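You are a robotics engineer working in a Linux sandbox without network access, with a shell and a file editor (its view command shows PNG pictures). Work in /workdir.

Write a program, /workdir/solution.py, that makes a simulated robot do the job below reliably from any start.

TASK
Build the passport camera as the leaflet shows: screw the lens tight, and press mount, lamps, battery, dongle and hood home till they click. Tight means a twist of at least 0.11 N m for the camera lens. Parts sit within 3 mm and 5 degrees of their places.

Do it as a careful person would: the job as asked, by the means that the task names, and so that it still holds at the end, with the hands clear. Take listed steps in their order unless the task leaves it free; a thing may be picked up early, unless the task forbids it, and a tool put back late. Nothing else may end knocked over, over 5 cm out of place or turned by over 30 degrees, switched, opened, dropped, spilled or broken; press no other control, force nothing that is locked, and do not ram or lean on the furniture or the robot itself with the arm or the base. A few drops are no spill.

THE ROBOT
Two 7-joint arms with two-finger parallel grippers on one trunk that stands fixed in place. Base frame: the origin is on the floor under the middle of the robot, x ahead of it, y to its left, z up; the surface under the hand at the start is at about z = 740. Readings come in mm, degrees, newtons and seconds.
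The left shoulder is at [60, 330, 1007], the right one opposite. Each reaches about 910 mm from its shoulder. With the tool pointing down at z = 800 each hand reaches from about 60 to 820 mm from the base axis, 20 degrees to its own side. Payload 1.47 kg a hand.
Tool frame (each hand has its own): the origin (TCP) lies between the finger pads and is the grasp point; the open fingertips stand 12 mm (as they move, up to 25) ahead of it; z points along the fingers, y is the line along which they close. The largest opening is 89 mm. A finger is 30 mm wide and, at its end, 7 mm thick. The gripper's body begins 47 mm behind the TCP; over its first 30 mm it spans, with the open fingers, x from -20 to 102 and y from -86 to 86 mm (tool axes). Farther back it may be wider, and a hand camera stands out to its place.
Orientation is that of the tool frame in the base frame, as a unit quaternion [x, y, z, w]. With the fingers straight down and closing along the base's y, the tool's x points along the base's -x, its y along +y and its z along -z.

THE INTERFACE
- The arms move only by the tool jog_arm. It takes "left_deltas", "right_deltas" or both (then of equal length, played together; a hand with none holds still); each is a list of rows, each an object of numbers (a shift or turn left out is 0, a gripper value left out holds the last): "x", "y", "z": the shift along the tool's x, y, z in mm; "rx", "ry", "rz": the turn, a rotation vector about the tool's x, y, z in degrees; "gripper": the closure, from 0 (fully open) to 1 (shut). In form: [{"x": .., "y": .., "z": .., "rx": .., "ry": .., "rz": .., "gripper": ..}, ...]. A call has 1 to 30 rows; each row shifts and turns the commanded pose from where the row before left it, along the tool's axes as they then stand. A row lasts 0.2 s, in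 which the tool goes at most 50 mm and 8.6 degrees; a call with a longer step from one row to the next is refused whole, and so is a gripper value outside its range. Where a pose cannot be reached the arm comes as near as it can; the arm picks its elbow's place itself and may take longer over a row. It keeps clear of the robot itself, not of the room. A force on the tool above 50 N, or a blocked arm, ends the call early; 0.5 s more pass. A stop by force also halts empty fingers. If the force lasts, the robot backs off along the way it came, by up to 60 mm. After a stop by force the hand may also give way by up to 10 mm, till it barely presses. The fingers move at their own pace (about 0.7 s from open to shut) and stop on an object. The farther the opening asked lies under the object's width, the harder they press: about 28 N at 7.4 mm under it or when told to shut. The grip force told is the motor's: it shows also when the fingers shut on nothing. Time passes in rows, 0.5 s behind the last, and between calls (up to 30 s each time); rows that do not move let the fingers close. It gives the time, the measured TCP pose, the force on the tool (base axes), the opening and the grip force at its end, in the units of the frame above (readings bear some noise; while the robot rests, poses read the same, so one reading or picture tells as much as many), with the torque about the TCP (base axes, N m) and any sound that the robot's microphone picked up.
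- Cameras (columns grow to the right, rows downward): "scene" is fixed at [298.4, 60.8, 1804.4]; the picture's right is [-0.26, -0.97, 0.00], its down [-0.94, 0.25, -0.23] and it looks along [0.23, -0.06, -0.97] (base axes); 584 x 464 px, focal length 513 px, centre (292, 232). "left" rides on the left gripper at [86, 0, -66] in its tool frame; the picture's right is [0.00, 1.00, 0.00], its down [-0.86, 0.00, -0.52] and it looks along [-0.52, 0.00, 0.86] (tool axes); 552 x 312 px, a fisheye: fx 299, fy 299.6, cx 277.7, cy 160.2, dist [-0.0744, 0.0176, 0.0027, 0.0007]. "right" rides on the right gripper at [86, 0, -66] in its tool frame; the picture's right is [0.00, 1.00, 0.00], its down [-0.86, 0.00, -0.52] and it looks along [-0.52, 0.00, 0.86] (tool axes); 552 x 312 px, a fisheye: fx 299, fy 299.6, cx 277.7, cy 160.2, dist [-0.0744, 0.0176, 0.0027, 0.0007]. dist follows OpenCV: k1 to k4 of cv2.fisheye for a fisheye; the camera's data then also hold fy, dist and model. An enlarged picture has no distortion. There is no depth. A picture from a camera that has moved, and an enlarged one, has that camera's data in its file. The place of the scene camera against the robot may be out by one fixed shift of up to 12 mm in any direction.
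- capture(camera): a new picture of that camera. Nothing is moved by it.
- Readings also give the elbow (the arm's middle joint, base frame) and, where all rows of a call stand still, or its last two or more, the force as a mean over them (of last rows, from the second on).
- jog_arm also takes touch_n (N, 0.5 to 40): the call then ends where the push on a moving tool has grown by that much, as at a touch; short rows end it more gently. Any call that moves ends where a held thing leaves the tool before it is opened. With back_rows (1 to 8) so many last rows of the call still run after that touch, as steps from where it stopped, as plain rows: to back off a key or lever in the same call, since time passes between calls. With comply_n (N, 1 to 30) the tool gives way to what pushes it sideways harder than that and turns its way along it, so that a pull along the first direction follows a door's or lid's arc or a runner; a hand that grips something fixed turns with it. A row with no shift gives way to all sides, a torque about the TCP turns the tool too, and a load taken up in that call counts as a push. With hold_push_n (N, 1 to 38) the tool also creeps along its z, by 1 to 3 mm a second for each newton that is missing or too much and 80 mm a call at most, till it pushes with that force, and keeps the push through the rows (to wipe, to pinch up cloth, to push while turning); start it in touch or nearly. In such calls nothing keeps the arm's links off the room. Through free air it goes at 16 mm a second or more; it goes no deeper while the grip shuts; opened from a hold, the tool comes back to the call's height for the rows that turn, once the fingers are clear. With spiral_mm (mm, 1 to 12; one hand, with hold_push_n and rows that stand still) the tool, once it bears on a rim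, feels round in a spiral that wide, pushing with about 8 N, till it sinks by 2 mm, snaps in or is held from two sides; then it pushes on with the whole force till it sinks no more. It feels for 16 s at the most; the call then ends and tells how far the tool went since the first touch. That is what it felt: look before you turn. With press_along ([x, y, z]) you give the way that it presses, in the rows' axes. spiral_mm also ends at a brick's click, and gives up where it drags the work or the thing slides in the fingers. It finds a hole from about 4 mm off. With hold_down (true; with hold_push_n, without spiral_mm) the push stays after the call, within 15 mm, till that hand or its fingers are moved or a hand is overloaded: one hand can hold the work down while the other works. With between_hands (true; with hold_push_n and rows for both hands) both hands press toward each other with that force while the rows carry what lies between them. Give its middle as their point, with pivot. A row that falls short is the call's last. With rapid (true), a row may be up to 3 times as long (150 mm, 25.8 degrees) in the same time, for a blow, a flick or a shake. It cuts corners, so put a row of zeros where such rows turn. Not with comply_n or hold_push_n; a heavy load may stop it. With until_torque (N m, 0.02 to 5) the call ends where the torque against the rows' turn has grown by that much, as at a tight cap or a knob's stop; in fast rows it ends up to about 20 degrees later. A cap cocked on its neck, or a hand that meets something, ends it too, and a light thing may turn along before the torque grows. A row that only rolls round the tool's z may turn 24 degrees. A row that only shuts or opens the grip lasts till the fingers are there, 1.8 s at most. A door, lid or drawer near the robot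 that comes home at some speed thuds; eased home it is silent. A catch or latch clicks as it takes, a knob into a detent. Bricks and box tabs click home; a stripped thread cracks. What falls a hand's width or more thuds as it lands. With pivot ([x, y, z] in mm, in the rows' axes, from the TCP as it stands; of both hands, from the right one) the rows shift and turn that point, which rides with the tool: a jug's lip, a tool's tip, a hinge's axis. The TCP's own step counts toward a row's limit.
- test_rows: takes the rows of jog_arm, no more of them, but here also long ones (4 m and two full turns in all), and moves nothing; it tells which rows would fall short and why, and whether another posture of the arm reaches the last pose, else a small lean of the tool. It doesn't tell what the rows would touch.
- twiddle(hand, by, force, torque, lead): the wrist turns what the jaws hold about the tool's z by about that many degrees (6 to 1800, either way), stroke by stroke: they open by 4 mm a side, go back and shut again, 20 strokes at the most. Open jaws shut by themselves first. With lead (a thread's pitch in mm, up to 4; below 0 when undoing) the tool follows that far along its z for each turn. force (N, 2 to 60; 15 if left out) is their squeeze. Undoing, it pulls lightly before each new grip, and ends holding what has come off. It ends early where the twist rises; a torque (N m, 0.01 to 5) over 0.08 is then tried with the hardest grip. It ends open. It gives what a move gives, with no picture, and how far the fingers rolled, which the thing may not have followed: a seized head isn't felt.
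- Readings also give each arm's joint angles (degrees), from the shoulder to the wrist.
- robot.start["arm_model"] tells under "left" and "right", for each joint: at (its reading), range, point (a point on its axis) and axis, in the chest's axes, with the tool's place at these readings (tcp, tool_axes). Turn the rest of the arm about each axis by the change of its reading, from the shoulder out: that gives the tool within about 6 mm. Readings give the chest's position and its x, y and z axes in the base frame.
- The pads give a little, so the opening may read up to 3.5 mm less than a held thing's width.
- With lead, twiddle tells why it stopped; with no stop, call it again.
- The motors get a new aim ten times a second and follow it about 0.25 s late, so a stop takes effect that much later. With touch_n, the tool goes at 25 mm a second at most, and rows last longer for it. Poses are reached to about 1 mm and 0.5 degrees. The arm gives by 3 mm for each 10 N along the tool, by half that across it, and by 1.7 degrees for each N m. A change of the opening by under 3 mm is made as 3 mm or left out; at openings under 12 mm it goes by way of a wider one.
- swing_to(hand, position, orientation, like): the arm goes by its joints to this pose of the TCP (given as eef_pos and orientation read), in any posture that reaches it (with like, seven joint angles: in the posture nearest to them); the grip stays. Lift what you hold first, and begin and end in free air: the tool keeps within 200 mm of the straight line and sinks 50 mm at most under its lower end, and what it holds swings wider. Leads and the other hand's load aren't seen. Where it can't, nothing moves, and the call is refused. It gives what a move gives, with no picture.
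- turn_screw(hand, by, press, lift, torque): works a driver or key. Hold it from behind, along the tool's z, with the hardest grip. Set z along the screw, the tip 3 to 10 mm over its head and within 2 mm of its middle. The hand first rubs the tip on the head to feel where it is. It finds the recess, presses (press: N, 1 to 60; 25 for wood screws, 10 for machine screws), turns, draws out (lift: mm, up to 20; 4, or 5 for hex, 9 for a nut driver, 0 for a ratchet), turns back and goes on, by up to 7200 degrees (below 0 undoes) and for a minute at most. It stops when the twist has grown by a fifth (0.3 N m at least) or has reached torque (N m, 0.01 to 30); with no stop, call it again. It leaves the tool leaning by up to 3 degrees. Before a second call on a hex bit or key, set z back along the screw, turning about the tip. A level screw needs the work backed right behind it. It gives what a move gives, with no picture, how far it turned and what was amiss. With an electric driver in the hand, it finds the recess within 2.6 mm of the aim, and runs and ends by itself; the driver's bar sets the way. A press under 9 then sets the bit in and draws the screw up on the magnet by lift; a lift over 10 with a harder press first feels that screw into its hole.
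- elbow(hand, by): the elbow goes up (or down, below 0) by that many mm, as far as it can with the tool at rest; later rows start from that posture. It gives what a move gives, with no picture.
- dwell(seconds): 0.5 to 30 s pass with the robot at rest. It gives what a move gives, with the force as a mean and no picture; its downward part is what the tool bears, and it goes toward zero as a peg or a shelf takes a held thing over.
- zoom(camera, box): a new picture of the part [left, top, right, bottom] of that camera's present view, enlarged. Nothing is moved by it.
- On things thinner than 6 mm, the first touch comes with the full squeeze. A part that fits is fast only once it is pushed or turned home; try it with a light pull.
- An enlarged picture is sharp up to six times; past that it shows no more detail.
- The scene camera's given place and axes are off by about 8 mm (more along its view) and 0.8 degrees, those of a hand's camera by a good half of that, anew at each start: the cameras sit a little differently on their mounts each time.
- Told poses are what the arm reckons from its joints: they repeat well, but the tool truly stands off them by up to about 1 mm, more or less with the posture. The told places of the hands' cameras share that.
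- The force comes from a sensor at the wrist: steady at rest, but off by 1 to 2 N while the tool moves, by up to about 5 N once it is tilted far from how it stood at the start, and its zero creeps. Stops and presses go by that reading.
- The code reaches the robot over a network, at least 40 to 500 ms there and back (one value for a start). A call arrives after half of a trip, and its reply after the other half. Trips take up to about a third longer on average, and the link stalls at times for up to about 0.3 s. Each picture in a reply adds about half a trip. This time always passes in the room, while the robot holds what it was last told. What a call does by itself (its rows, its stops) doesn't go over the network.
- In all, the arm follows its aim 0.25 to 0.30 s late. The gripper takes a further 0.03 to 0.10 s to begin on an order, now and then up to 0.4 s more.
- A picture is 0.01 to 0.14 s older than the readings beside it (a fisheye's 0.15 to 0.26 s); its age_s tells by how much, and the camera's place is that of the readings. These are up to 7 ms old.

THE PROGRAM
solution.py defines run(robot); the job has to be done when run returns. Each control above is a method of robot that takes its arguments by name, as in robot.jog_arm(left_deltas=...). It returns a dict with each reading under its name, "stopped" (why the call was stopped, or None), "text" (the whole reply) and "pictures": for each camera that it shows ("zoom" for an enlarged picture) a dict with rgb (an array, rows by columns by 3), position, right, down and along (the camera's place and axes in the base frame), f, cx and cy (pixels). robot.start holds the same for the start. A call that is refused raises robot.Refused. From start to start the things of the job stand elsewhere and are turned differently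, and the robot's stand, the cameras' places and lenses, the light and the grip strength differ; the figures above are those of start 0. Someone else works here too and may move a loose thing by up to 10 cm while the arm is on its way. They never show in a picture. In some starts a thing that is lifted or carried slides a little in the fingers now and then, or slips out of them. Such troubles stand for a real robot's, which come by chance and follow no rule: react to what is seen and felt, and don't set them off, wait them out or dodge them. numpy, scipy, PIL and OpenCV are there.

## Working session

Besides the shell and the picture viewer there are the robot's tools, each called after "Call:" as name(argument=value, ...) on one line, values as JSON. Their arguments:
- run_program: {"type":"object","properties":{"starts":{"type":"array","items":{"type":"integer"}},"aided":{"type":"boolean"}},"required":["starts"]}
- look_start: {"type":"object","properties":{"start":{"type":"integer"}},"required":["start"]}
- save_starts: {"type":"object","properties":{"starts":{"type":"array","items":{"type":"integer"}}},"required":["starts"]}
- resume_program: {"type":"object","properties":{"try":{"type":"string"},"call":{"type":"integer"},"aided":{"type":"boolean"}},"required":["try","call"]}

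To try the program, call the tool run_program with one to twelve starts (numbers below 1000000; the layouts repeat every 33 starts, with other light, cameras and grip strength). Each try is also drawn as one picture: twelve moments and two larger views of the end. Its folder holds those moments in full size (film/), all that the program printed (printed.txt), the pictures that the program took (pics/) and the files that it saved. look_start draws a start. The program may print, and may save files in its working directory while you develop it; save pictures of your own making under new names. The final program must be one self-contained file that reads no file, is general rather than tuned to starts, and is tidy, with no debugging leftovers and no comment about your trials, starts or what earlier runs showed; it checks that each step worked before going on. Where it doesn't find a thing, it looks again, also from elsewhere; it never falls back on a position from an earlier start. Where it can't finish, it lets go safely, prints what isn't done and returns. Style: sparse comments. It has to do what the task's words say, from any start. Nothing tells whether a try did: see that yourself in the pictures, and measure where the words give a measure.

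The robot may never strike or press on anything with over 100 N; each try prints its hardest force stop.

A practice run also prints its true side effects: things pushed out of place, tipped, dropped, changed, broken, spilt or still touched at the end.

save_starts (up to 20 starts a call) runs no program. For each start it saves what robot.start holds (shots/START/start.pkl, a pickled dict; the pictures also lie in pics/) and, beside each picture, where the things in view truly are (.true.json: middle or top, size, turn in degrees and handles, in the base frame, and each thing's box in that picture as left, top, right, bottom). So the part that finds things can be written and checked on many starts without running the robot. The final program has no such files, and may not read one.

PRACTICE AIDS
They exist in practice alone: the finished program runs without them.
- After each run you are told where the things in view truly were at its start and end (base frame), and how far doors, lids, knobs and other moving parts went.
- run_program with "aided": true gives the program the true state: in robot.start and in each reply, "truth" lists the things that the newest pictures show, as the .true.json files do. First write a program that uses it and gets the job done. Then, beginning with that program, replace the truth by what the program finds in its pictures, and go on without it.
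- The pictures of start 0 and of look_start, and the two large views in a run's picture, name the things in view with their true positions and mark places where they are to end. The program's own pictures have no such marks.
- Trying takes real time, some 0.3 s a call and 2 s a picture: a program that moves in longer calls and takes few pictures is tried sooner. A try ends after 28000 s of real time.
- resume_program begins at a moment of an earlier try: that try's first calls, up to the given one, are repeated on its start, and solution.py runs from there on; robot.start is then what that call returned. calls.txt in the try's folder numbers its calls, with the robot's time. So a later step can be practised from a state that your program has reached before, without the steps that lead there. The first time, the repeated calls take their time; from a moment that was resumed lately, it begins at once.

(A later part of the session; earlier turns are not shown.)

```bash
cd /workdir; ls; wc -l src/*; cat src/p5*
```

```text
build.sh
col.py
colours.pkl
core.py
dev.py
dv.py
e1.py
e10.py
e11.py
e12.py
e13.py
e14.py
e15.py
e16.py
e17.py
e18.py
e19.py
e2.py
e20.py
e21.py
e3.py
e4.py
e5.py
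e6.py
e7.py
e8.py
e9.py
ed.py
f1.py
f2.py
ins.py
lay.py
lg.sh
mkres.py
mont.py
pics
rect.py
res.py
rp.py
runs
seg.sh
sh.py
shots
solution.py
src
start0
t1.py
t10.py
t11.py
t12.py
t13.py
t14.py
t15.py
t16.py
t17.py
t18.py
t19.py
t2.py
t20.py
t21.py
t22.py
t23.py
t24.py
t25.py
t26.py
t27.py
t28.py
t3.py
t30.py
t31.py
t32.py
t33.py
t34.py
t35.py
t36.py
t37.py
t38.py
t39.py
t4.py
t40.py
t5.py
t50.py
t6.py
t7.py
t8.py
t9.py
v
x1.npy
x_base.py
x_fit.py
   83 src/p1_base.py
  158 src/p2_shapes.py
  293 src/p3_vision.py
  353 src/p4_world.py
  274 src/p5_plan.py
  222 src/p6_arm.py
  438 src/p7_task.py
 1821 total


# ---------------------------------------------------------------- planning

PITCHES = (0, 7, -7, 14, -14, 22, -22, 30, -30, 38, -38, 45, -45, 52, -52)
LOOK_RISE = 50.0
Plan = namedtuple("Plan", "cost arm grip width opening goal")


@lru_cache(None)
def hand_points(opening):
    """Points on the hand, each with the room that it needs."""
    t, h = tip(opening), opening / 2
    points = [(x, h + y, t - z, 0) for x in (-15, -7.5, 0, 7.5, 15) for y in (0, 7) for z in (0, 8)]
    points += [(x, h + y, t - z, 0.5) for x, y in ((15, 7), (-15, 7), (8, 14), (-8, 14)) for z in (10, 20, 32)]
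    points += [(x, y, z, 5) for x in (-20, 20) for y, z in
               ((h + 20, t - 45), (h / 2 + 42, -38), (h * 0.7 + 56, -48), (h * 0.7 + 56, -68))]
    points += [(x, y, z, 8) for x, z in ((26, -47), (-26, -47), (38, -100), (-38, -100), (38, -150), (-38, -150))
               for y in (0, 26, 52)]
    points += [(x, y, z, 9) for y in (0, 16)
               for x, z in ((-58, -88), (-58, -130), (75, -66), (88, -66), (102, -68), (112, -85), (112, -105))]
    points += [(x, y, z, 10) for r, depth in ((55, -195), (100, -250)) for x, y, z in ring(r, depth, n=12) if y > -1]
    return np.unique(np.vstack([points, np.multiply(points, [1, -1, 1, 1])]), axis=0)


def room(pose, points, boxes):
    """The room left between these points of the tool and the table, and each of the boxes near them."""
    placed = pose(points[:, :3])
    return np.append((gaps(placed, boxes) - points[:, 3:]).min(0), (placed[:, 2] - points[:, 3]).min() - TABLE)


def near(boxes, point, distance=170):
    """The boxes that a hand at this point could meet."""
    return boxes[gaps(np.array([[*point[:2], 0]]), boxes)[0] < np.where(boxes[:, 7] < TABLE + 16, 0.5, 1) * distance]


def spare_reach(arm, pose):
    wrist = pose.p - 246.8 * pose.R[:, 2] - arm.shoulder
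    along = wrist @ pose.R[:, 2]
    return 649 - np.hypot(along, np.sqrt(max(wrist @ wrist - along ** 2, 0)) - 76)


def twist(arm, pose):
    """How far the last joint stands from its middle, roughly."""
    return wrap(yaw_pitch(pose.R)[0] - bearing(pose.p - arm.shoulder))


def strain(arm, pose, opening, boxes, rise):
    """How awkward a pose is; infinite where the hand cannot take it or rise from it."""
    pitch, turn = abs(yaw_pitch(pose.R)[1]), abs(twist(arm, pose))
    spare = min(spare_reach(arm, pose), spare_reach(arm, pose.moved(rise * UP)))
    if spare < 5 or turn > 140 - 0.7 * pitch:
        return np.inf
    left = room(pose, hand_points(round(opening)), boxes)
    if left.min() < 0.3:
        return np.inf
    crowding = min(np.exp(-left / 3).sum(), 1.5 * np.exp(-left.min() / 3))
    return (turn / 110) ** 2 + 4 * np.exp((5 - spare) / 12) + 2 * crowding + pitch / 30


def tool_over(point, yaw, pitch, width, offset):
    """The pose with the fingertips' lowest edge at this point's height, their middle by offset up the slope from it."""
    R = pointing(yaw, pitch)
    anchor = R @ [-offset * np.sign(pitch), 0, tip(width)]
    lowest = R @ [-15 * np.sign(pitch), 0, tip(width)]
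    return Pose(point - [anchor[0], anchor[1], lowest[2]], R)


def sides(thing):
    """The yaws of the tool at which the fingers meet two sides of the thing, each with the width."""
    part, R = PARTS[thing.kind], thing.pose.R
    if is_round(thing.kind):
        found = [(yaw, part.widths[0]) for yaw in (range(0, 180, 15) if abs(R[2, 2]) > 0.9 else [bearing(R[:, 2])])]
    else:
        found = [(bearing(R[:, i]) + 90, part.widths[i]) for i in (0, 1) if abs(R[2, i]) < 0.6]
    return [(yaw + flip, width) for yaw, width in found for flip in (0, 180)]


def grips(thing):
    """The usual ways to take a thing: pose of the tool, width, and a cost."""
    part = PARTS[thing.kind]
    for (yaw, width), pitch, (rank, low) in product(sides(thing), PITCHES, enumerate(part.lows)):
        if abs(pitch) <= (part.lean + 20 if thing.kind == "board" else 60):
            offset = min(abs(pitch) * 15 / 35, 15)
            if thing.kind == "filter":
                # So low a ring slips out under the pads unless it lies near their lowest corner.
                offset, low = 10, max(low - 5 * np.sin(np.radians(abs(pitch))), 1.2)
            point = np.append(thing.middle[:2], thing.bottom + low)
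            yield tool_over(point, yaw, pitch, width, offset), width, rank + width / 25


def rescue_grips(thing):
    """Ways to take a thing that lies badly: shallow, near an edge of the pads, or by its ends."""
    ways, axis, length = sides(thing), thing.pose.R[:, 2], POINTS[thing.kind][:, 2].max()
    if abs(axis[2]) < 0.3 and abs(length - 2 * PARTS[thing.kind].middle) < 2:
        ways += [(bearing(axis) + turn, length) for turn in (90, -90)]
    for (yaw, width), pitch, offset, depth in product(ways, PITCHES, (0, 5, -5, 10, -10), (7, 4.5, 2, -0.5)):
        R = pointing(yaw, pitch)
        cost = width / 25 + abs(offset) / 8 + (7 - depth) ** 2 / 10
        yield Pose(thing.middle - R @ [offset, 0, tip(width) - depth], R), width, cost


def openings(width):
    return min(width + 14, OPEN), min(width + 7, OPEN)


def reachable_grips(arms, thing, world, ways=grips):
    boxes = near(world.obstacles(thing), thing.middle)
    for arm, (grip, width, cost) in product(arms, list(ways(thing))):
        for rank, opening in enumerate(openings(width)):
            extra = strain(arm, grip, opening, boxes, LOOK_RISE)
            if extra < np.inf and room(grip, hand_points(round(width)), boxes).min() > 0:
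                yield Plan(cost + rank + extra + arm.reluctance(grip), arm, grip, width, opening, None)
                break


def carried(hold, slack=0):
    """The tool's pitches that bring a face of the held thing down, within slack; each with its axes at yaw 0."""
    upright = np.degrees(np.arctan2(hold.R[0, 2], -hold.R[2, 2]))
    for flat in wrap(upright + np.arange(0, 360, 90)):
        for pitch in {flat, np.clip(flat, -30, 48)}:
            if abs(pitch) < 59 and abs(pitch - flat) <= slack:
                yield pitch, pointing(0, pitch) @ hold.R


def cheapest(options):
    return min(options, key=lambda plan: plan.cost, default=None)


def plan_seating(arms, thing, seat, world):
    """The best way to take the thing straight to its seat, or None."""
    part = PARTS[thing.kind]
    boxes = near(world.obstacles(thing), seat.p)
    known, best = {}, None
    for plan in sorted(reachable_grips(arms, thing, world), key=lambda plan: plan.cost):
        if best and plan.cost > best.cost:
            break
        hold = centred(plan.grip, thing)
        for pitch, R in carried(hold):
            if R[2, 2] < 0.9 or abs(pitch) > part.lean + 0.1:
                continue
            fitting = bearing(seat.R[:, 0]) - bearing(R[:, 0])
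            for yaw in range(0, 360, 15) if is_round(thing.kind) else (fitting, fitting + 180):
                goal = Pose(seat.p, rot(z=yaw) @ R)
                tool = (goal @ hold.inv()).moved(part.drop * UP)
                key = (plan.arm.hand, round(yaw), round(pitch), round(tool.p[2]), plan.width)
                if key not in known:
                    known[key] = strain(plan.arm, tool, openings(plan.width)[1], boxes, part.rim + 14)
                cost = plan.cost + known[key] + abs(twist(plan.arm, tool) - twist(plan.arm, plan.grip)) / 200
                if cost < (best.cost if best else np.inf):
                    best = plan._replace(cost=cost, goal=goal)
    return best


def free_spots(world, thing, towards, count=5):
    """Bare places on the table, well apart, near this point."""
    spots = np.mgrid[380:680:20, -400:401:20, TABLE:TABLE + 1].reshape(3, -1).T
    gap = gaps(spots, world.obstacles(thing)).min(1)
    cost = norm(spots - towards) / 100 + np.maximum(110 - gap, 0) / 12 + 100 * (gap < 45)
    chosen = []
    for spot in spots[np.argsort(cost)]:
        if all(norm(spot - other) > 90 for other in chosen):
            chosen.append(spot)
            if len(chosen) == count:
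                break
    return chosen


def way_out(world, thing):
    """The shift along the ground that brings the thing farthest from what stands round it."""
    boxes = world.obstacles(thing)
    boxes, start = boxes[boxes[:, 7] > thing.bottom + 3], thing.middle * FLAT
    return max(ring(40, 0, n=16),
               key=lambda way: np.minimum(gaps(start + np.outer([0.3, 0.6, 1], way), boxes).min(1), 70).sum())


def settings_down(plan, thing, spot, boxes, R):
    """The ways to set the gripped thing down on a spot, with its axes R at any yaw, each with a cost."""
    hold = centred(plan.grip, thing)
    for yaw in range(0, 360, 30):
        goal = standing(thing.kind, rot(z=yaw) @ R, spot, TABLE)
        tool = (goal @ hold.inv()).moved((PARTS[thing.kind].drop * (thing.kind == "board") + 0.5) * UP)
        cost = strain(plan.arm, tool, plan.width + 14, boxes, 30)
        if cost < np.inf:
            turn = abs(twist(plan.arm, tool) - twist(plan.arm, plan.grip))
            yield plan._replace(cost=plan.cost + cost + turn / 200, goal=goal)


def plan_relay(arms, takers, thing, seat, world):
    """The best way to set the thing down where it can be taken anew for its seat, or None."""
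    starts = sorted(reachable_grips(takers, thing, world), key=lambda plan: plan.cost)
    kinds = {}
    for plan in starts:
        kinds.setdefault((plan.arm.hand, round(yaw_pitch(plan.grip.R)[1])), plan)
    others, best = copy(world), None
    others.loose = [t for t in world.loose if t is not thing]
    for spot in free_spots(world, thing, np.array([520, (thing.middle[1] + 2 * seat.p[1]) / 3, TABLE])):
        boxes, outcomes = near(world.obstacles(thing), spot), {}
        for plan in kinds.values():
            for _, R in carried(centred(plan.grip, thing)):
                for option in [] if toppled(thing.kind, R) else settings_down(plan, thing, spot, boxes, R):
                    axes = option.goal.R[:, 2] if is_round(thing.kind) else option.goal.R[:, ::2].ravel()
                    outcomes.setdefault(tuple(np.rint(axes * 1.4).astype(int)), []).append(option)
        for option in map(cheapest, outcomes.values()):
            onward = plan_seating(arms, Thing(thing.kind, option.goal), seat, others)
            if onward and option.cost + onward.cost < (best.cost if best else np.inf):
                best = option._replace(cost=option.cost + onward.cost)
    return best


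def plan_rescue(plans, thing, world):
    """The best of these grips by which to set the thing down in the open, as near to upright as may be; or None."""
    spots = [(spot, near(world.obstacles(thing), spot))
             for spot in free_spots(world, thing, thing.middle - [120, 0, 0], 4)]
    options = []
    for plan in plans:
        for _, R in carried(centred(plan.grip, thing), 32):
            rest = squared(thing.kind, R, UP)
            cost = plan.cost + 20 * toppled(thing.kind, rest) + norm(rotvec(rest @ R.T)) / 12
            options.append((plan._replace(cost=cost), R))
    best = None
    for plan, R in sorted(options, key=lambda option: option[0].cost):
        if best and plan.cost + 1 > best.cost:
            break
        found = [option._replace(cost=option.cost + rank / 2) for rank, (spot, boxes) in enumerate(spots)
                 for option in settings_down(plan, thing, spot, boxes, R)]
        best = cheapest(found + [best] * bool(best))
    return best


def plan_touch(arms, point, width, world, without=None, yaws=range(0, 360, 15)):
    """The best arm and pose to bring the fingertips to this point; spread ones slide off unless they stand upright."""
    boxes = near(world.obstacles(without), point)
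    options = [Plan(strain(arm, pose.moved(2 * UP), width, boxes, 25) + arm.reluctance(pose) + abs(pitch) * width / 25,
                    arm, pose, width, width, None)
               for yaw, pitch in product(yaws, PITCHES[:11])
               for pose in [tool_over(point, yaw, pitch, width, 15)] for arm in arms]
    return cheapest(plan for plan in options if plan.cost < np.inf)


def sweep(arm, a, b, step=36.0, turn=7.0):
    """Poses from a to b, eased at both ends, turning the way that the last joint allows."""
    (yaw, pitch), (end_yaw, end_pitch) = yaw_pitch(a.R), yaw_pitch(b.R)
    swing = twist(arm, b) - twist(arm, a) + wrap(bearing(b.p - arm.shoulder) - bearing(a.p - arm.shoulder))
    rest, end_rest = rotvec(pointing(yaw, pitch).T @ a.R), rotvec(pointing(end_yaw, end_pitch).T @ b.R)
    length = max(norm(b.p - a.p) / step, (np.hypot(swing, end_pitch - pitch) + norm(end_rest - rest)) / turn)
    if length < 0.002:
        return []
    weights = np.r_[0.35, 0.7, np.ones(int(np.ceil(max(length - 2.1, 0)))), 0.7, 0.35] if length > 0.7 else np.ones(1)
    return [Pose(a.p + s * (b.p - a.p), pointing(yaw + s * swing, pitch + s * (end_pitch - pitch))
                 @ rot(*rest + s * (end_rest - rest))) for s in np.cumsum(weights) / weights.sum()]


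def route(arm, start, goal, points, boxes):
    """Corners of a way from start to goal: up, across clear of everything, and down."""
    def raised(pose, z):
        while z > pose.p[2] and spare_reach(arm, pose.moved((z - pose.p[2]) * UP)) < 3:
            z -= 5
        return pose.moved(max(z - pose.p[2], 0) * UP)

    def drawn_in(pose, z, pull):
        return Pose(np.array([min(pose.p[0], max(pose.p[0] - pull, 400)), pose.p[1], z]), pose.R)

    boxes = boxes[(boxes[:, 7] > TABLE + 16)]
    least = min(2, spare_reach(arm, start) - 1.5)
    ways = sorted(product(range(0, 260, 12), (0, 50, 110, 200)), key=lambda o: o[0] + 0.45 * o[1])
    for floor, (rise, pull) in product((41, 15), ways):
        below = np.vstack([boxes, [600, 0, 1, 0, 900, 900, 0, TABLE + floor]])
        z = max(start.p[2], goal.p[2]) + rise
        corners = [raised(start, z), drawn_in(start, z, pull), drawn_in(goal, z, pull), raised(goal, z)]
        if all(spare_reach(arm, pose) > least and room(pose, points, below).min() > 8
               for a, b in zip(corners, corners[1:]) for pose in [a, *sweep(arm, a, b, 14, 7)]):
            return [*corners, goal]
    raise Shortfall("no clear way there")
```

```bash
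cd /workdir; cat src/p7*
```

```text
# ---------------------------------------------------------------- the job

class Job:
    def __init__(self, robot):
        self.sounds = Counter()
        self.arms = [Arm(robot, hand, self.sounds) for hand in HANDS]
        self.world = World()
        self.rounds = 0
        self.pending = None
        self.retried = []
        self.silent = []

    # ---- getting about

    def travel(self, arm, goal, opening=None):
        for other in self.arms:
            if other is not arm and other.aim.p[1] * SIDE[other.hand] < 200 + max(goal.p[1] * SIDE[other.hand], 60):
                self.park(other)
        self.cross(arm, goal, opening)

    def cross(self, arm, goal, opening=None):
        """Goes to the goal, by way of the usual posture if need be."""
        if not (arm.contorted and norm(goal.p - arm.aim.p) > 80):
            with suppress(Shortfall):
                return self.fly(arm, goal, opening)
        rest = np.array([520, 280 * SIDE[arm.hand], 1000.0])
        try:
            self.fly(arm, Pose(rest, arm.aim.R if arm.wrist_flipped else pointing(yaw_pitch(arm.aim.R)[0])))
        except Shortfall:
            arm.rise(rest[2] - arm.pose.p[2])
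        with suppress(Setback):
            arm.swing(Pose(rest, pointing(0)))
        self.fly(arm, goal, opening)

    def fly(self, arm, goal, opening=None):
        points = hand_points(round(max(arm.width, opening or 0)))
        if arm.held:
            outline_points = arm.held.pose(POINTS[arm.held.kind][::3])
            points = np.vstack([points, np.c_[outline_points, np.zeros(len(outline_points))]])
        corners = route(arm, arm.aim, goal, points, self.world.obstacles())
        if opening is not None and norm(corners[0].p - arm.aim.p) > 3 and arm.aim.p[2] < TABLE + 100:
            arm.move(corners.pop(0))
        arm.move(*corners, opening=opening)

    def park(self, arm):
        side = SIDE[arm.hand]
        if arm.aim.p[1] * side < 520 or arm.aim.p[0] > 400:
            self.cross(arm, Pose(np.array([330, 530 * side, 960.0]), pointing(30 * side)))

    def stations(self, arm):
        """The poses to look over the table from; others in each round."""
        shift = [(0, 0), (25, -70), (-25, 60), (10, -120)][self.rounds % 4]
        return [Pose(np.array([x, y * SIDE[arm.hand], 1080.0]), pointing(0, 31 if x < 600 else 36))
                for x, y in np.add([(380, 230), (530, 290), (670, 230)], shift)]

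    def prepare(self):
        arms = [arm for arm in self.arms if arm.offset is None]
        for arm in sorted(arms, key=lambda arm: -arm.pose.p[1] * SIDE[arm.hand]):
            arm.swing(self.stations(arm)[0])
        for arm in arms:
            arm.calibrate()

    def survey(self):
        views = []
        for arm in self.arms:
            stations, own = self.stations(arm), []
            if self.world.housing:
                self.travel(arm, stations[0], OPEN)
            for pose in stations:
                arm.move(pose, opening=OPEN)
                own.append(arm.look())
            if arm.gain is None:
                arm.gain = white_balance(own)
                for view in own:
                    view.balance(arm.gain)
            views += own
        self.world.update(views)

    # ---- taking a part

    def choose(self, thing, place, takers):
        """A plan to seat the thing, or to set it down at a better spot first; and whether it seats."""
        world = self.world
        seat = world.housing @ at(*place)
        if not (toppled(thing.kind, thing.pose.R) or thing.leaning):
            direct = plan_seating(takers, thing, seat, world)
            if direct is None or direct.cost > 13:
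                relay = plan_relay(self.arms, takers, thing, seat, world)
                if relay and (direct is None or relay.cost + 1 < direct.cost):
                    return relay, False
            if direct:
                return direct, True
        return plan_rescue(reachable_grips(takers, thing, world, rescue_grips), thing, world), False

    def examine(self, arm, thing):
        """Finds from close by how the thing lies; true if that took looks from other sides too."""
        world, views, guesses = self.world, [], []
        middle, start = thing.middle, arm.aim
        for turn in (0, 100, -100, 55, -55, 30, -30):
            if turn:
                pose = at(*middle, turn) @ at(*-middle) @ start
                if strain(arm, pose, arm.width, near(world.obstacles(), middle), 0) == np.inf:
                    continue
                self.cross(arm, pose)
            views.append(arm.look(middle, 0.5 * np.ptp(POINTS[thing.kind], axis=0).max() + 30))
            found = world.guesses(views[-1], thing)
            guesses += found
            clear = found[0].plain and all(found[0].score - rival.score > 0.1 for rival in found[1:])
            if clear and not turn or len(views) == 3 or max(guess.score for guess in guesses) < 0.3:
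                break
        world.settle(thing, views, guesses)
        return len(views) > 1

    def drag(self, thing):
        """Draws a thing that can't be gripped where it lies into free room, with the fingertips on its top."""
        top = np.append(thing.middle[:2], thing.pose(POINTS[thing.kind])[:, 2].max())
        plan = plan_touch(self.arms, top, 0, self.world, thing)
        if plan:
            arm = plan.arm
            self.travel(arm, plan.grip.moved(15 * UP), 0)
            if arm.feel(plan.grip.moved((thing.bottom - top[2] - 2) * UP), 2):
                arm.push(4, np.tile(way_out(self.world, thing) / 12, (12, 1)))
            arm.rise(35)

    def take(self, thing, place):
        """Grips the thing; returns the plan and whether that leads to the seat."""
        world = self.world
        plan = None if toppled(thing.kind, thing.pose.R) else self.choose(thing, place, self.arms)[0]
        plan = plan or plan_touch(self.arms, thing.middle + 15 * UP, 40, world, thing)
        if plan is None:
            raise Setback(f"the {thing.kind} is out of reach")
        for _ in range(3):
            arm = plan.arm
            self.travel(arm, plan.grip.moved(LOOK_RISE * UP), plan.opening)
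            thorough = self.examine(arm, thing)
            plan, seats = self.choose(thing, place, [arm])
            if plan is None:
                plan, seats = self.choose(thing, place, [other for other in self.arms if other is not arm])
            if plan is None:
                self.drag(thing)
                raise Setback(f"there was no room to take the {thing.kind}")
            above = plan.grip.moved(LOOK_RISE * UP)
            close = norm(above.p - arm.aim.p) < 14 and norm(rotvec(above.R @ arm.aim.R.T)) < 20
            if plan.arm is arm and (thorough or close):
                break
        arm = plan.arm
        self.travel(arm, above, plan.opening)
        if arm.feel(plan.grip, 4, 5):
            if arm.pose.p[2] > plan.grip.p[2] + 3:
                arm.failed.append(plan.grip)
                if sum(norm(pose.p - plan.grip.p) < 30 for pose in arm.failed) > 1:
                    arm.rise(35)
                    self.drag(thing)
                raise Setback(f"the fingers met something over the {thing.kind}")
            arm.follow([arm.aim.moved(1.5 * UP)])
        arm.grip(plan.width - 8)
        if abs(arm.width - plan.width) > 1.6:
            arm.failed.append(plan.grip)
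            arm.grip(plan.opening)
            raise Setback(f"the fingers missed the {thing.kind}")
        arm.held = Thing(thing.kind, centred(arm.pose, thing))
        world.loose.remove(thing)
        return plan, seats

    def set_down(self, arm, goal):
        """Lowers the held thing onto the table and lets go."""
        tool = goal @ arm.held.pose.inv()
        self.travel(arm, tool.moved(30 * UP))
        if not arm.feel(tool.moved(10 * UP), 4, 5):
            arm.feel(tool.moved(-3 * UP), 1.5)
        kind = arm.held.kind
        self.world.loose.append(Thing(kind, standing(kind, squared(kind, goal.R, UP), Thing(kind, goal).middle, TABLE)))
        arm.release(14)
        arm.rise(35)

    def put_aside(self, arm):
        thing = Thing(arm.held.kind, arm.aim @ arm.held.pose)
        plan = plan_rescue([Plan(0, arm, arm.aim, arm.width, arm.width, None)], thing, self.world)
        if plan is None:
            raise Setback("no room to set the part down")
        self.set_down(arm, plan.goal)

    def empty_hands(self):
        for arm in self.arms:
            if arm.pose.p[2] < TABLE + 150:
                arm.rise(25)
            try:
                if arm.held:
                    self.put_aside(arm)
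            except Setback:
                if arm.held:
                    arm.feel(arm.aim.moved((TABLE - 3 - Thing(arm.held.kind, arm.aim @ arm.held.pose).bottom) * UP), 2)
                    arm.release(14)
                arm.rise(35)

    # ---- seating a part

    def clicks_due(self):
        return sum(kind in CLICKING for kind, _ in self.world.seated) - len(self.silent)

    def sight(self, arm, place):
        """With the part over its seat: finds it in the fingers and gives the pose that it is to take."""
        world, kind = self.world, arm.held.kind
        view = arm.look(world.housing(place) + (PARTS[kind].rim + 8) * UP, 62)
        spread = [2, 0.4, 1, 0.3, 0.2 if kind == "dongle" else 2, 0.3]
        held, share = refit(view, kind, view.tool @ arm.held.pose, spread, axes=view.tool.R,
                            behind=world.pieces(world.assembly()) + view.front)
        if share < 0.2:
            raise Setback(f"the {kind} has shifted in the fingers")
        arm.held.pose = view.tool.inv() @ held
        seat = world.find_seat(view, place, PARTS[kind].base, Thing(kind, held).pieces())
        if is_round(kind):
            return Pose(seat.p, rot(*np.degrees(np.cross(held.R[:, 2], UP))) @ held.R)
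        return Pose(seat.p, seat.R if seat.R[:, 0] @ held.R[:, 0] > 0 else seat.R @ rot(z=180))

    def lower(self, arm, home, radius):
        """Lowers the held part toward this pose of the tool and feels round; true once it is in its seat."""
        kind = arm.held.kind
        part, clicks = PARTS[kind], arm.clicks + (kind in CLICKING)

        def higher_than(height):
            return not (kind in CLICKING and arm.clicks >= clicks) and arm.pose.p[2] - home.p[2] > height

        arm.move(home.moved((part.rim + 7) * UP))
        if kind == "lens":
            # A lens that meets its thread while gripped pries the mount loose, so it is let go just above.
            if not arm.feel(home.moved(part.drop * UP), 1.5):
                arm.true_up(home.p)
            return not higher_than(part.drop + 1.5)
        arm.feel(home.moved(-3 * UP), 1.5)
        arm.push(5)
        if higher_than(part.catch + 1.2):
            arm.push_straight(4)
            arm.rub(radius)
        arm.push_straight(8)
        arm.push_home(home, clicks, *(14, 20) if kind in CLICKING else ())
        return not higher_than(part.rim - 0.7 if kind == "filter" else (part.rim + part.catch) / 2) or arm.enclosed()

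    def insert(self, arm, goal, place):
        """Brings the held part into its seat."""
        kind = arm.held.kind
        rim = PARTS[kind].rim
        for radius in (2, 2.5, 3.5, 4):
            self.travel(arm, (goal @ arm.held.pose.inv()).moved(max(rim + 11, 52 - place[2]) * UP))
            goal = self.sight(arm, place)
            home = goal @ arm.held.pose.inv()
            if self.lower(arm, home, radius):
                return
            # It stood on the rim, which tells how far it has slid in the fingers.
            slide = np.clip(arm.pose.p[2] - home.p[2] - rim - 1.5, 0, 6)
            arm.held.pose = arm.held.pose.moved(-slide * arm.pose.R[2])
            arm.rise(10)
        raise Setback(f"the {kind} does not go into its seat")

    def draw_near(self, arm):
        """With the board on its pins: draws the housing closer if no hand could stand upright over the lens."""
        lens = Pose(self.world.housing([*CENTRE, 90]), pointing(0))
        best = max(self.arms, key=lambda arm: spare_reach(arm, lens))
        lack, way = 18 - spare_reach(best, lens), (best.shoulder - lens.p) * FLAT
        if lack > 0:
            start = arm.pose.p
            arm.feel(arm.aim.moved(min(lack + 8, 40) * way / norm(way)), 2, 25)
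            self.world.housing = self.world.housing.moved((arm.pose.p - start) * FLAT)
            arm.push_straight(2)

    def bring(self, kind, place):
        """Fetches a part, by way of a better spot if need be, and lets it go in its seat."""
        world = self.world
        for _ in range(4):
            things = [t for t in world.loose if t.kind == kind]
            if not things:
                raise Setback(f"no {kind} is in sight")
            thing = max(things, key=lambda t: t.middle[0] + 1000 * min(t.score, 0.3) + 10 * world.level(t.middle))
            world.letdowns.append(copy(thing))
            plan, seats = self.take(thing, place)
            world.letdowns.pop()
            if seats:
                break
            self.set_down(plan.arm, plan.goal)
        else:
            raise Setback(f"the {kind} cannot be brought to its seat")
        arm = plan.arm
        self.insert(arm, plan.goal, place)
        if kind == "board":
            self.draw_near(arm)
        world.seated.append((kind, place))
        self.pending = kind, place
        arm.release(7)
        arm.rise(TABLE + place[2] + POINTS[kind][:, 2].max() + 18 - (arm.pose.p[2] - tip(arm.width)))

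    # ---- making it fast

    def press(self, kind, place, hard=False):
        """Presses a part with the fingertips till all has clicked; gives how far above home it then stands."""
        world, part = self.world, PARTS[kind]
        seat = world.housing(place)
        stack = {other: spot[2] + POINTS[other][:, 2].max() for other, spot in world.seated if spot[:2] == place[:2]}
        opening, face, yaws = *part.press, range(0, 360, 15)
        buried = kind == "mount" and "filter" in stack
        if buried:
            # It clicks only when pressed itself, so the fingers reach down to its two corners without a pin.
            opening, face, yaws = 56 if "hood" in stack else 49, 8, bearing(world.housing.R[:, 0]) + np.array([45, 225])
        plan = plan_touch(self.arms, seat + face * UP, opening, world, yaws=yaws)
        if plan is None:
            raise Setback(f"no way to press the {kind}")
        arm, over = plan.arm, max(stack.values()) - place[2] - face
        self.travel(arm, plan.grip.moved((over + 25) * UP), opening)
        home = plan.grip.moved((world.find_seat(arm.look(seat, 85), place, None).p - seat) * FLAT)
        arm.move(home.moved((over + part.rim + 5) * UP))
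        if arm.feel(home.moved(-4 * UP), 1.5):
            arm.push(5)
            if arm.pose.p[2] - home.p[2] > part.catch + 1.5 and kind not in CLICKING:
                arm.rub(3)
        height = arm.pose.p[2] - home.p[2]
        if -2.5 < height < part.rim + 1.5:
            arm.push_home(home, self.clicks_due(), *(10, 18, 24, 28, 32, 35, 38, 38) if kind in CLICKING else ())
            if hard and arm.clicks < self.clicks_due() and arm.pose.p[2] > home.p[2] - 1.5:
                arm.shove()
            height = max(arm.pose.p[2] - home.p[2], 0)
        arm.rise(over + 25)
        if not (buried or -2.5 < height < (part.rim + 3 if kind == "lens" else (part.rim + part.catch) / 2)):
            self.unseat(kind, place)
        return height

    def unseat(self, kind, place):
        self.world.seated.remove((kind, place))
        self.pending = None
        raise Setback(f"the {kind} is not in its seat")

    def screw(self, place, strokes):
        """Runs the lens in by up to so many long strokes, then tightens it; true once it is tight."""
        centre = self.world.housing([*CENTRE, 70])
        above = Pose(centre + 25 * UP, pointing(0))
        arm = min(self.arms, key=lambda arm: norm(arm.aim.p - centre) - 200 * min(spare_reach(arm, above), 5))
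        outward = bearing(centre - arm.shoulder)
        self.travel(arm, Pose(centre + 50 * UP, pointing(outward - 45)), 76)
        centre[:2] = self.world.find_seat(arm.look(centre, 62), place, "lens").p[:2]
        arm.move(Pose(centre + 45 * UP, pointing(outward - 45)))
        if arm.feel(Pose(centre, pointing(outward - 45)), 4, 5):
            raise Setback("the fingers met something beside the lens")
        # Two grips crosswise right a lens that stands askew and tell where its axis is.
        for turn, opening in ((-45, 76), (45, 54)):
            arm.move(Pose(centre, pointing(outward + turn)))
            arm.grip(0)
            across_pads, found = arm.pose.R[:, 1] * FLAT, abs(arm.width - 42) < 2
            centre = centre + across_pads * (across_pads @ (arm.pose.p - centre))
            arm.grip(opening)
            if not found:
                arm.rise(55)
                self.unseat("lens", place)
        for _ in range(strokes):
            arm.move(Pose(centre, pointing(outward + 126)))
            free = arm.run_in(42, 252)
            arm.move(Pose(centre, arm.aim.R))
            if not free:
                break
        for _ in range(5):
            arm.move(Pose(centre, pointing(outward + 45)), opening=54)
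            tight = arm.twiddle(600, 0.18)
            if tight:
                break
        arm.rise(55)
        return tight

    def click_home(self, place):
        """Presses the part nearest to this place, and after a pop the others too, till no click is missing."""
        suspects = sorted((step for step in self.world.seated if step[0] in CLICKING),
                          key=lambda step: norm(np.subtract(step[1], place)))
        for rank, step in enumerate(suspects[:1] * 2 + suspects[1:] * bool(self.sounds["pop"])):
            if self.arms[0].clicks < self.clicks_due():
                self.press(*step, hard=rank == 1)

    def fasten(self, kind, place):
        """Sees to it that the part last brought is home, and that all before it still are."""
        height = 0 if kind in CLICKING else self.press(kind, place)
        self.click_home(place)
        if kind == "lens":
            tight = self.screw(place, 4 if height > 2 else 0)
            self.click_home(place)
            down = self.press(kind, place) < 2
            if not (tight or down):
                self.unseat(kind, place)
            if not (tight and down):
                raise Setback("the lens is not screwed tight")
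        missing = self.clicks_due() - self.arms[0].clicks
        if missing > 0 and kind in CLICKING and (kind, place) not in self.retried:
            self.retried.append((kind, place))
            self.unseat(kind, place)
        self.silent += [kind if kind in CLICKING else "mount"] * missing

    # ---- the whole

    def remaining(self):
        """The parts still to go on, step by step."""
        return [[self.pending]] * bool(self.pending) + self.world.steps_left()

    def install(self):
        step = max(self.remaining()[0], key=lambda item: self.world.housing(item[1])[0])
        if not self.pending:
            self.bring(*step)
        self.fasten(*step)
        self.pending = None

    def build(self):
        setbacks = 0
        while self.remaining() and setbacks < 7 and self.rounds < 30:
            try:
                self.empty_hands()
                self.prepare()
                self.survey()
                while self.remaining():
                    self.install()
                    setbacks = 0
            except (Setback, ValueError, cv2.error) as setback:
                print(f"Looking again: {setback}")
                setbacks += 1
            self.rounds += 1

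    def finish(self):
        with suppress(Setback):
            self.empty_hands()
        for arm in self.arms:
            try:
                if self.world.housing:
                    self.park(arm)
            except Setback:
                arm.rise(100)
        undone = [f"fit the {kind}" for step in self.remaining() for kind, _ in step]
        undone += [f"click the {kind} home" for kind in self.silent]
        print("Not done: " + ", ".join(undone) if undone else "The camera is built.")


def run(robot):
    job = Job(robot)
    job.build()
    job.finish()
```

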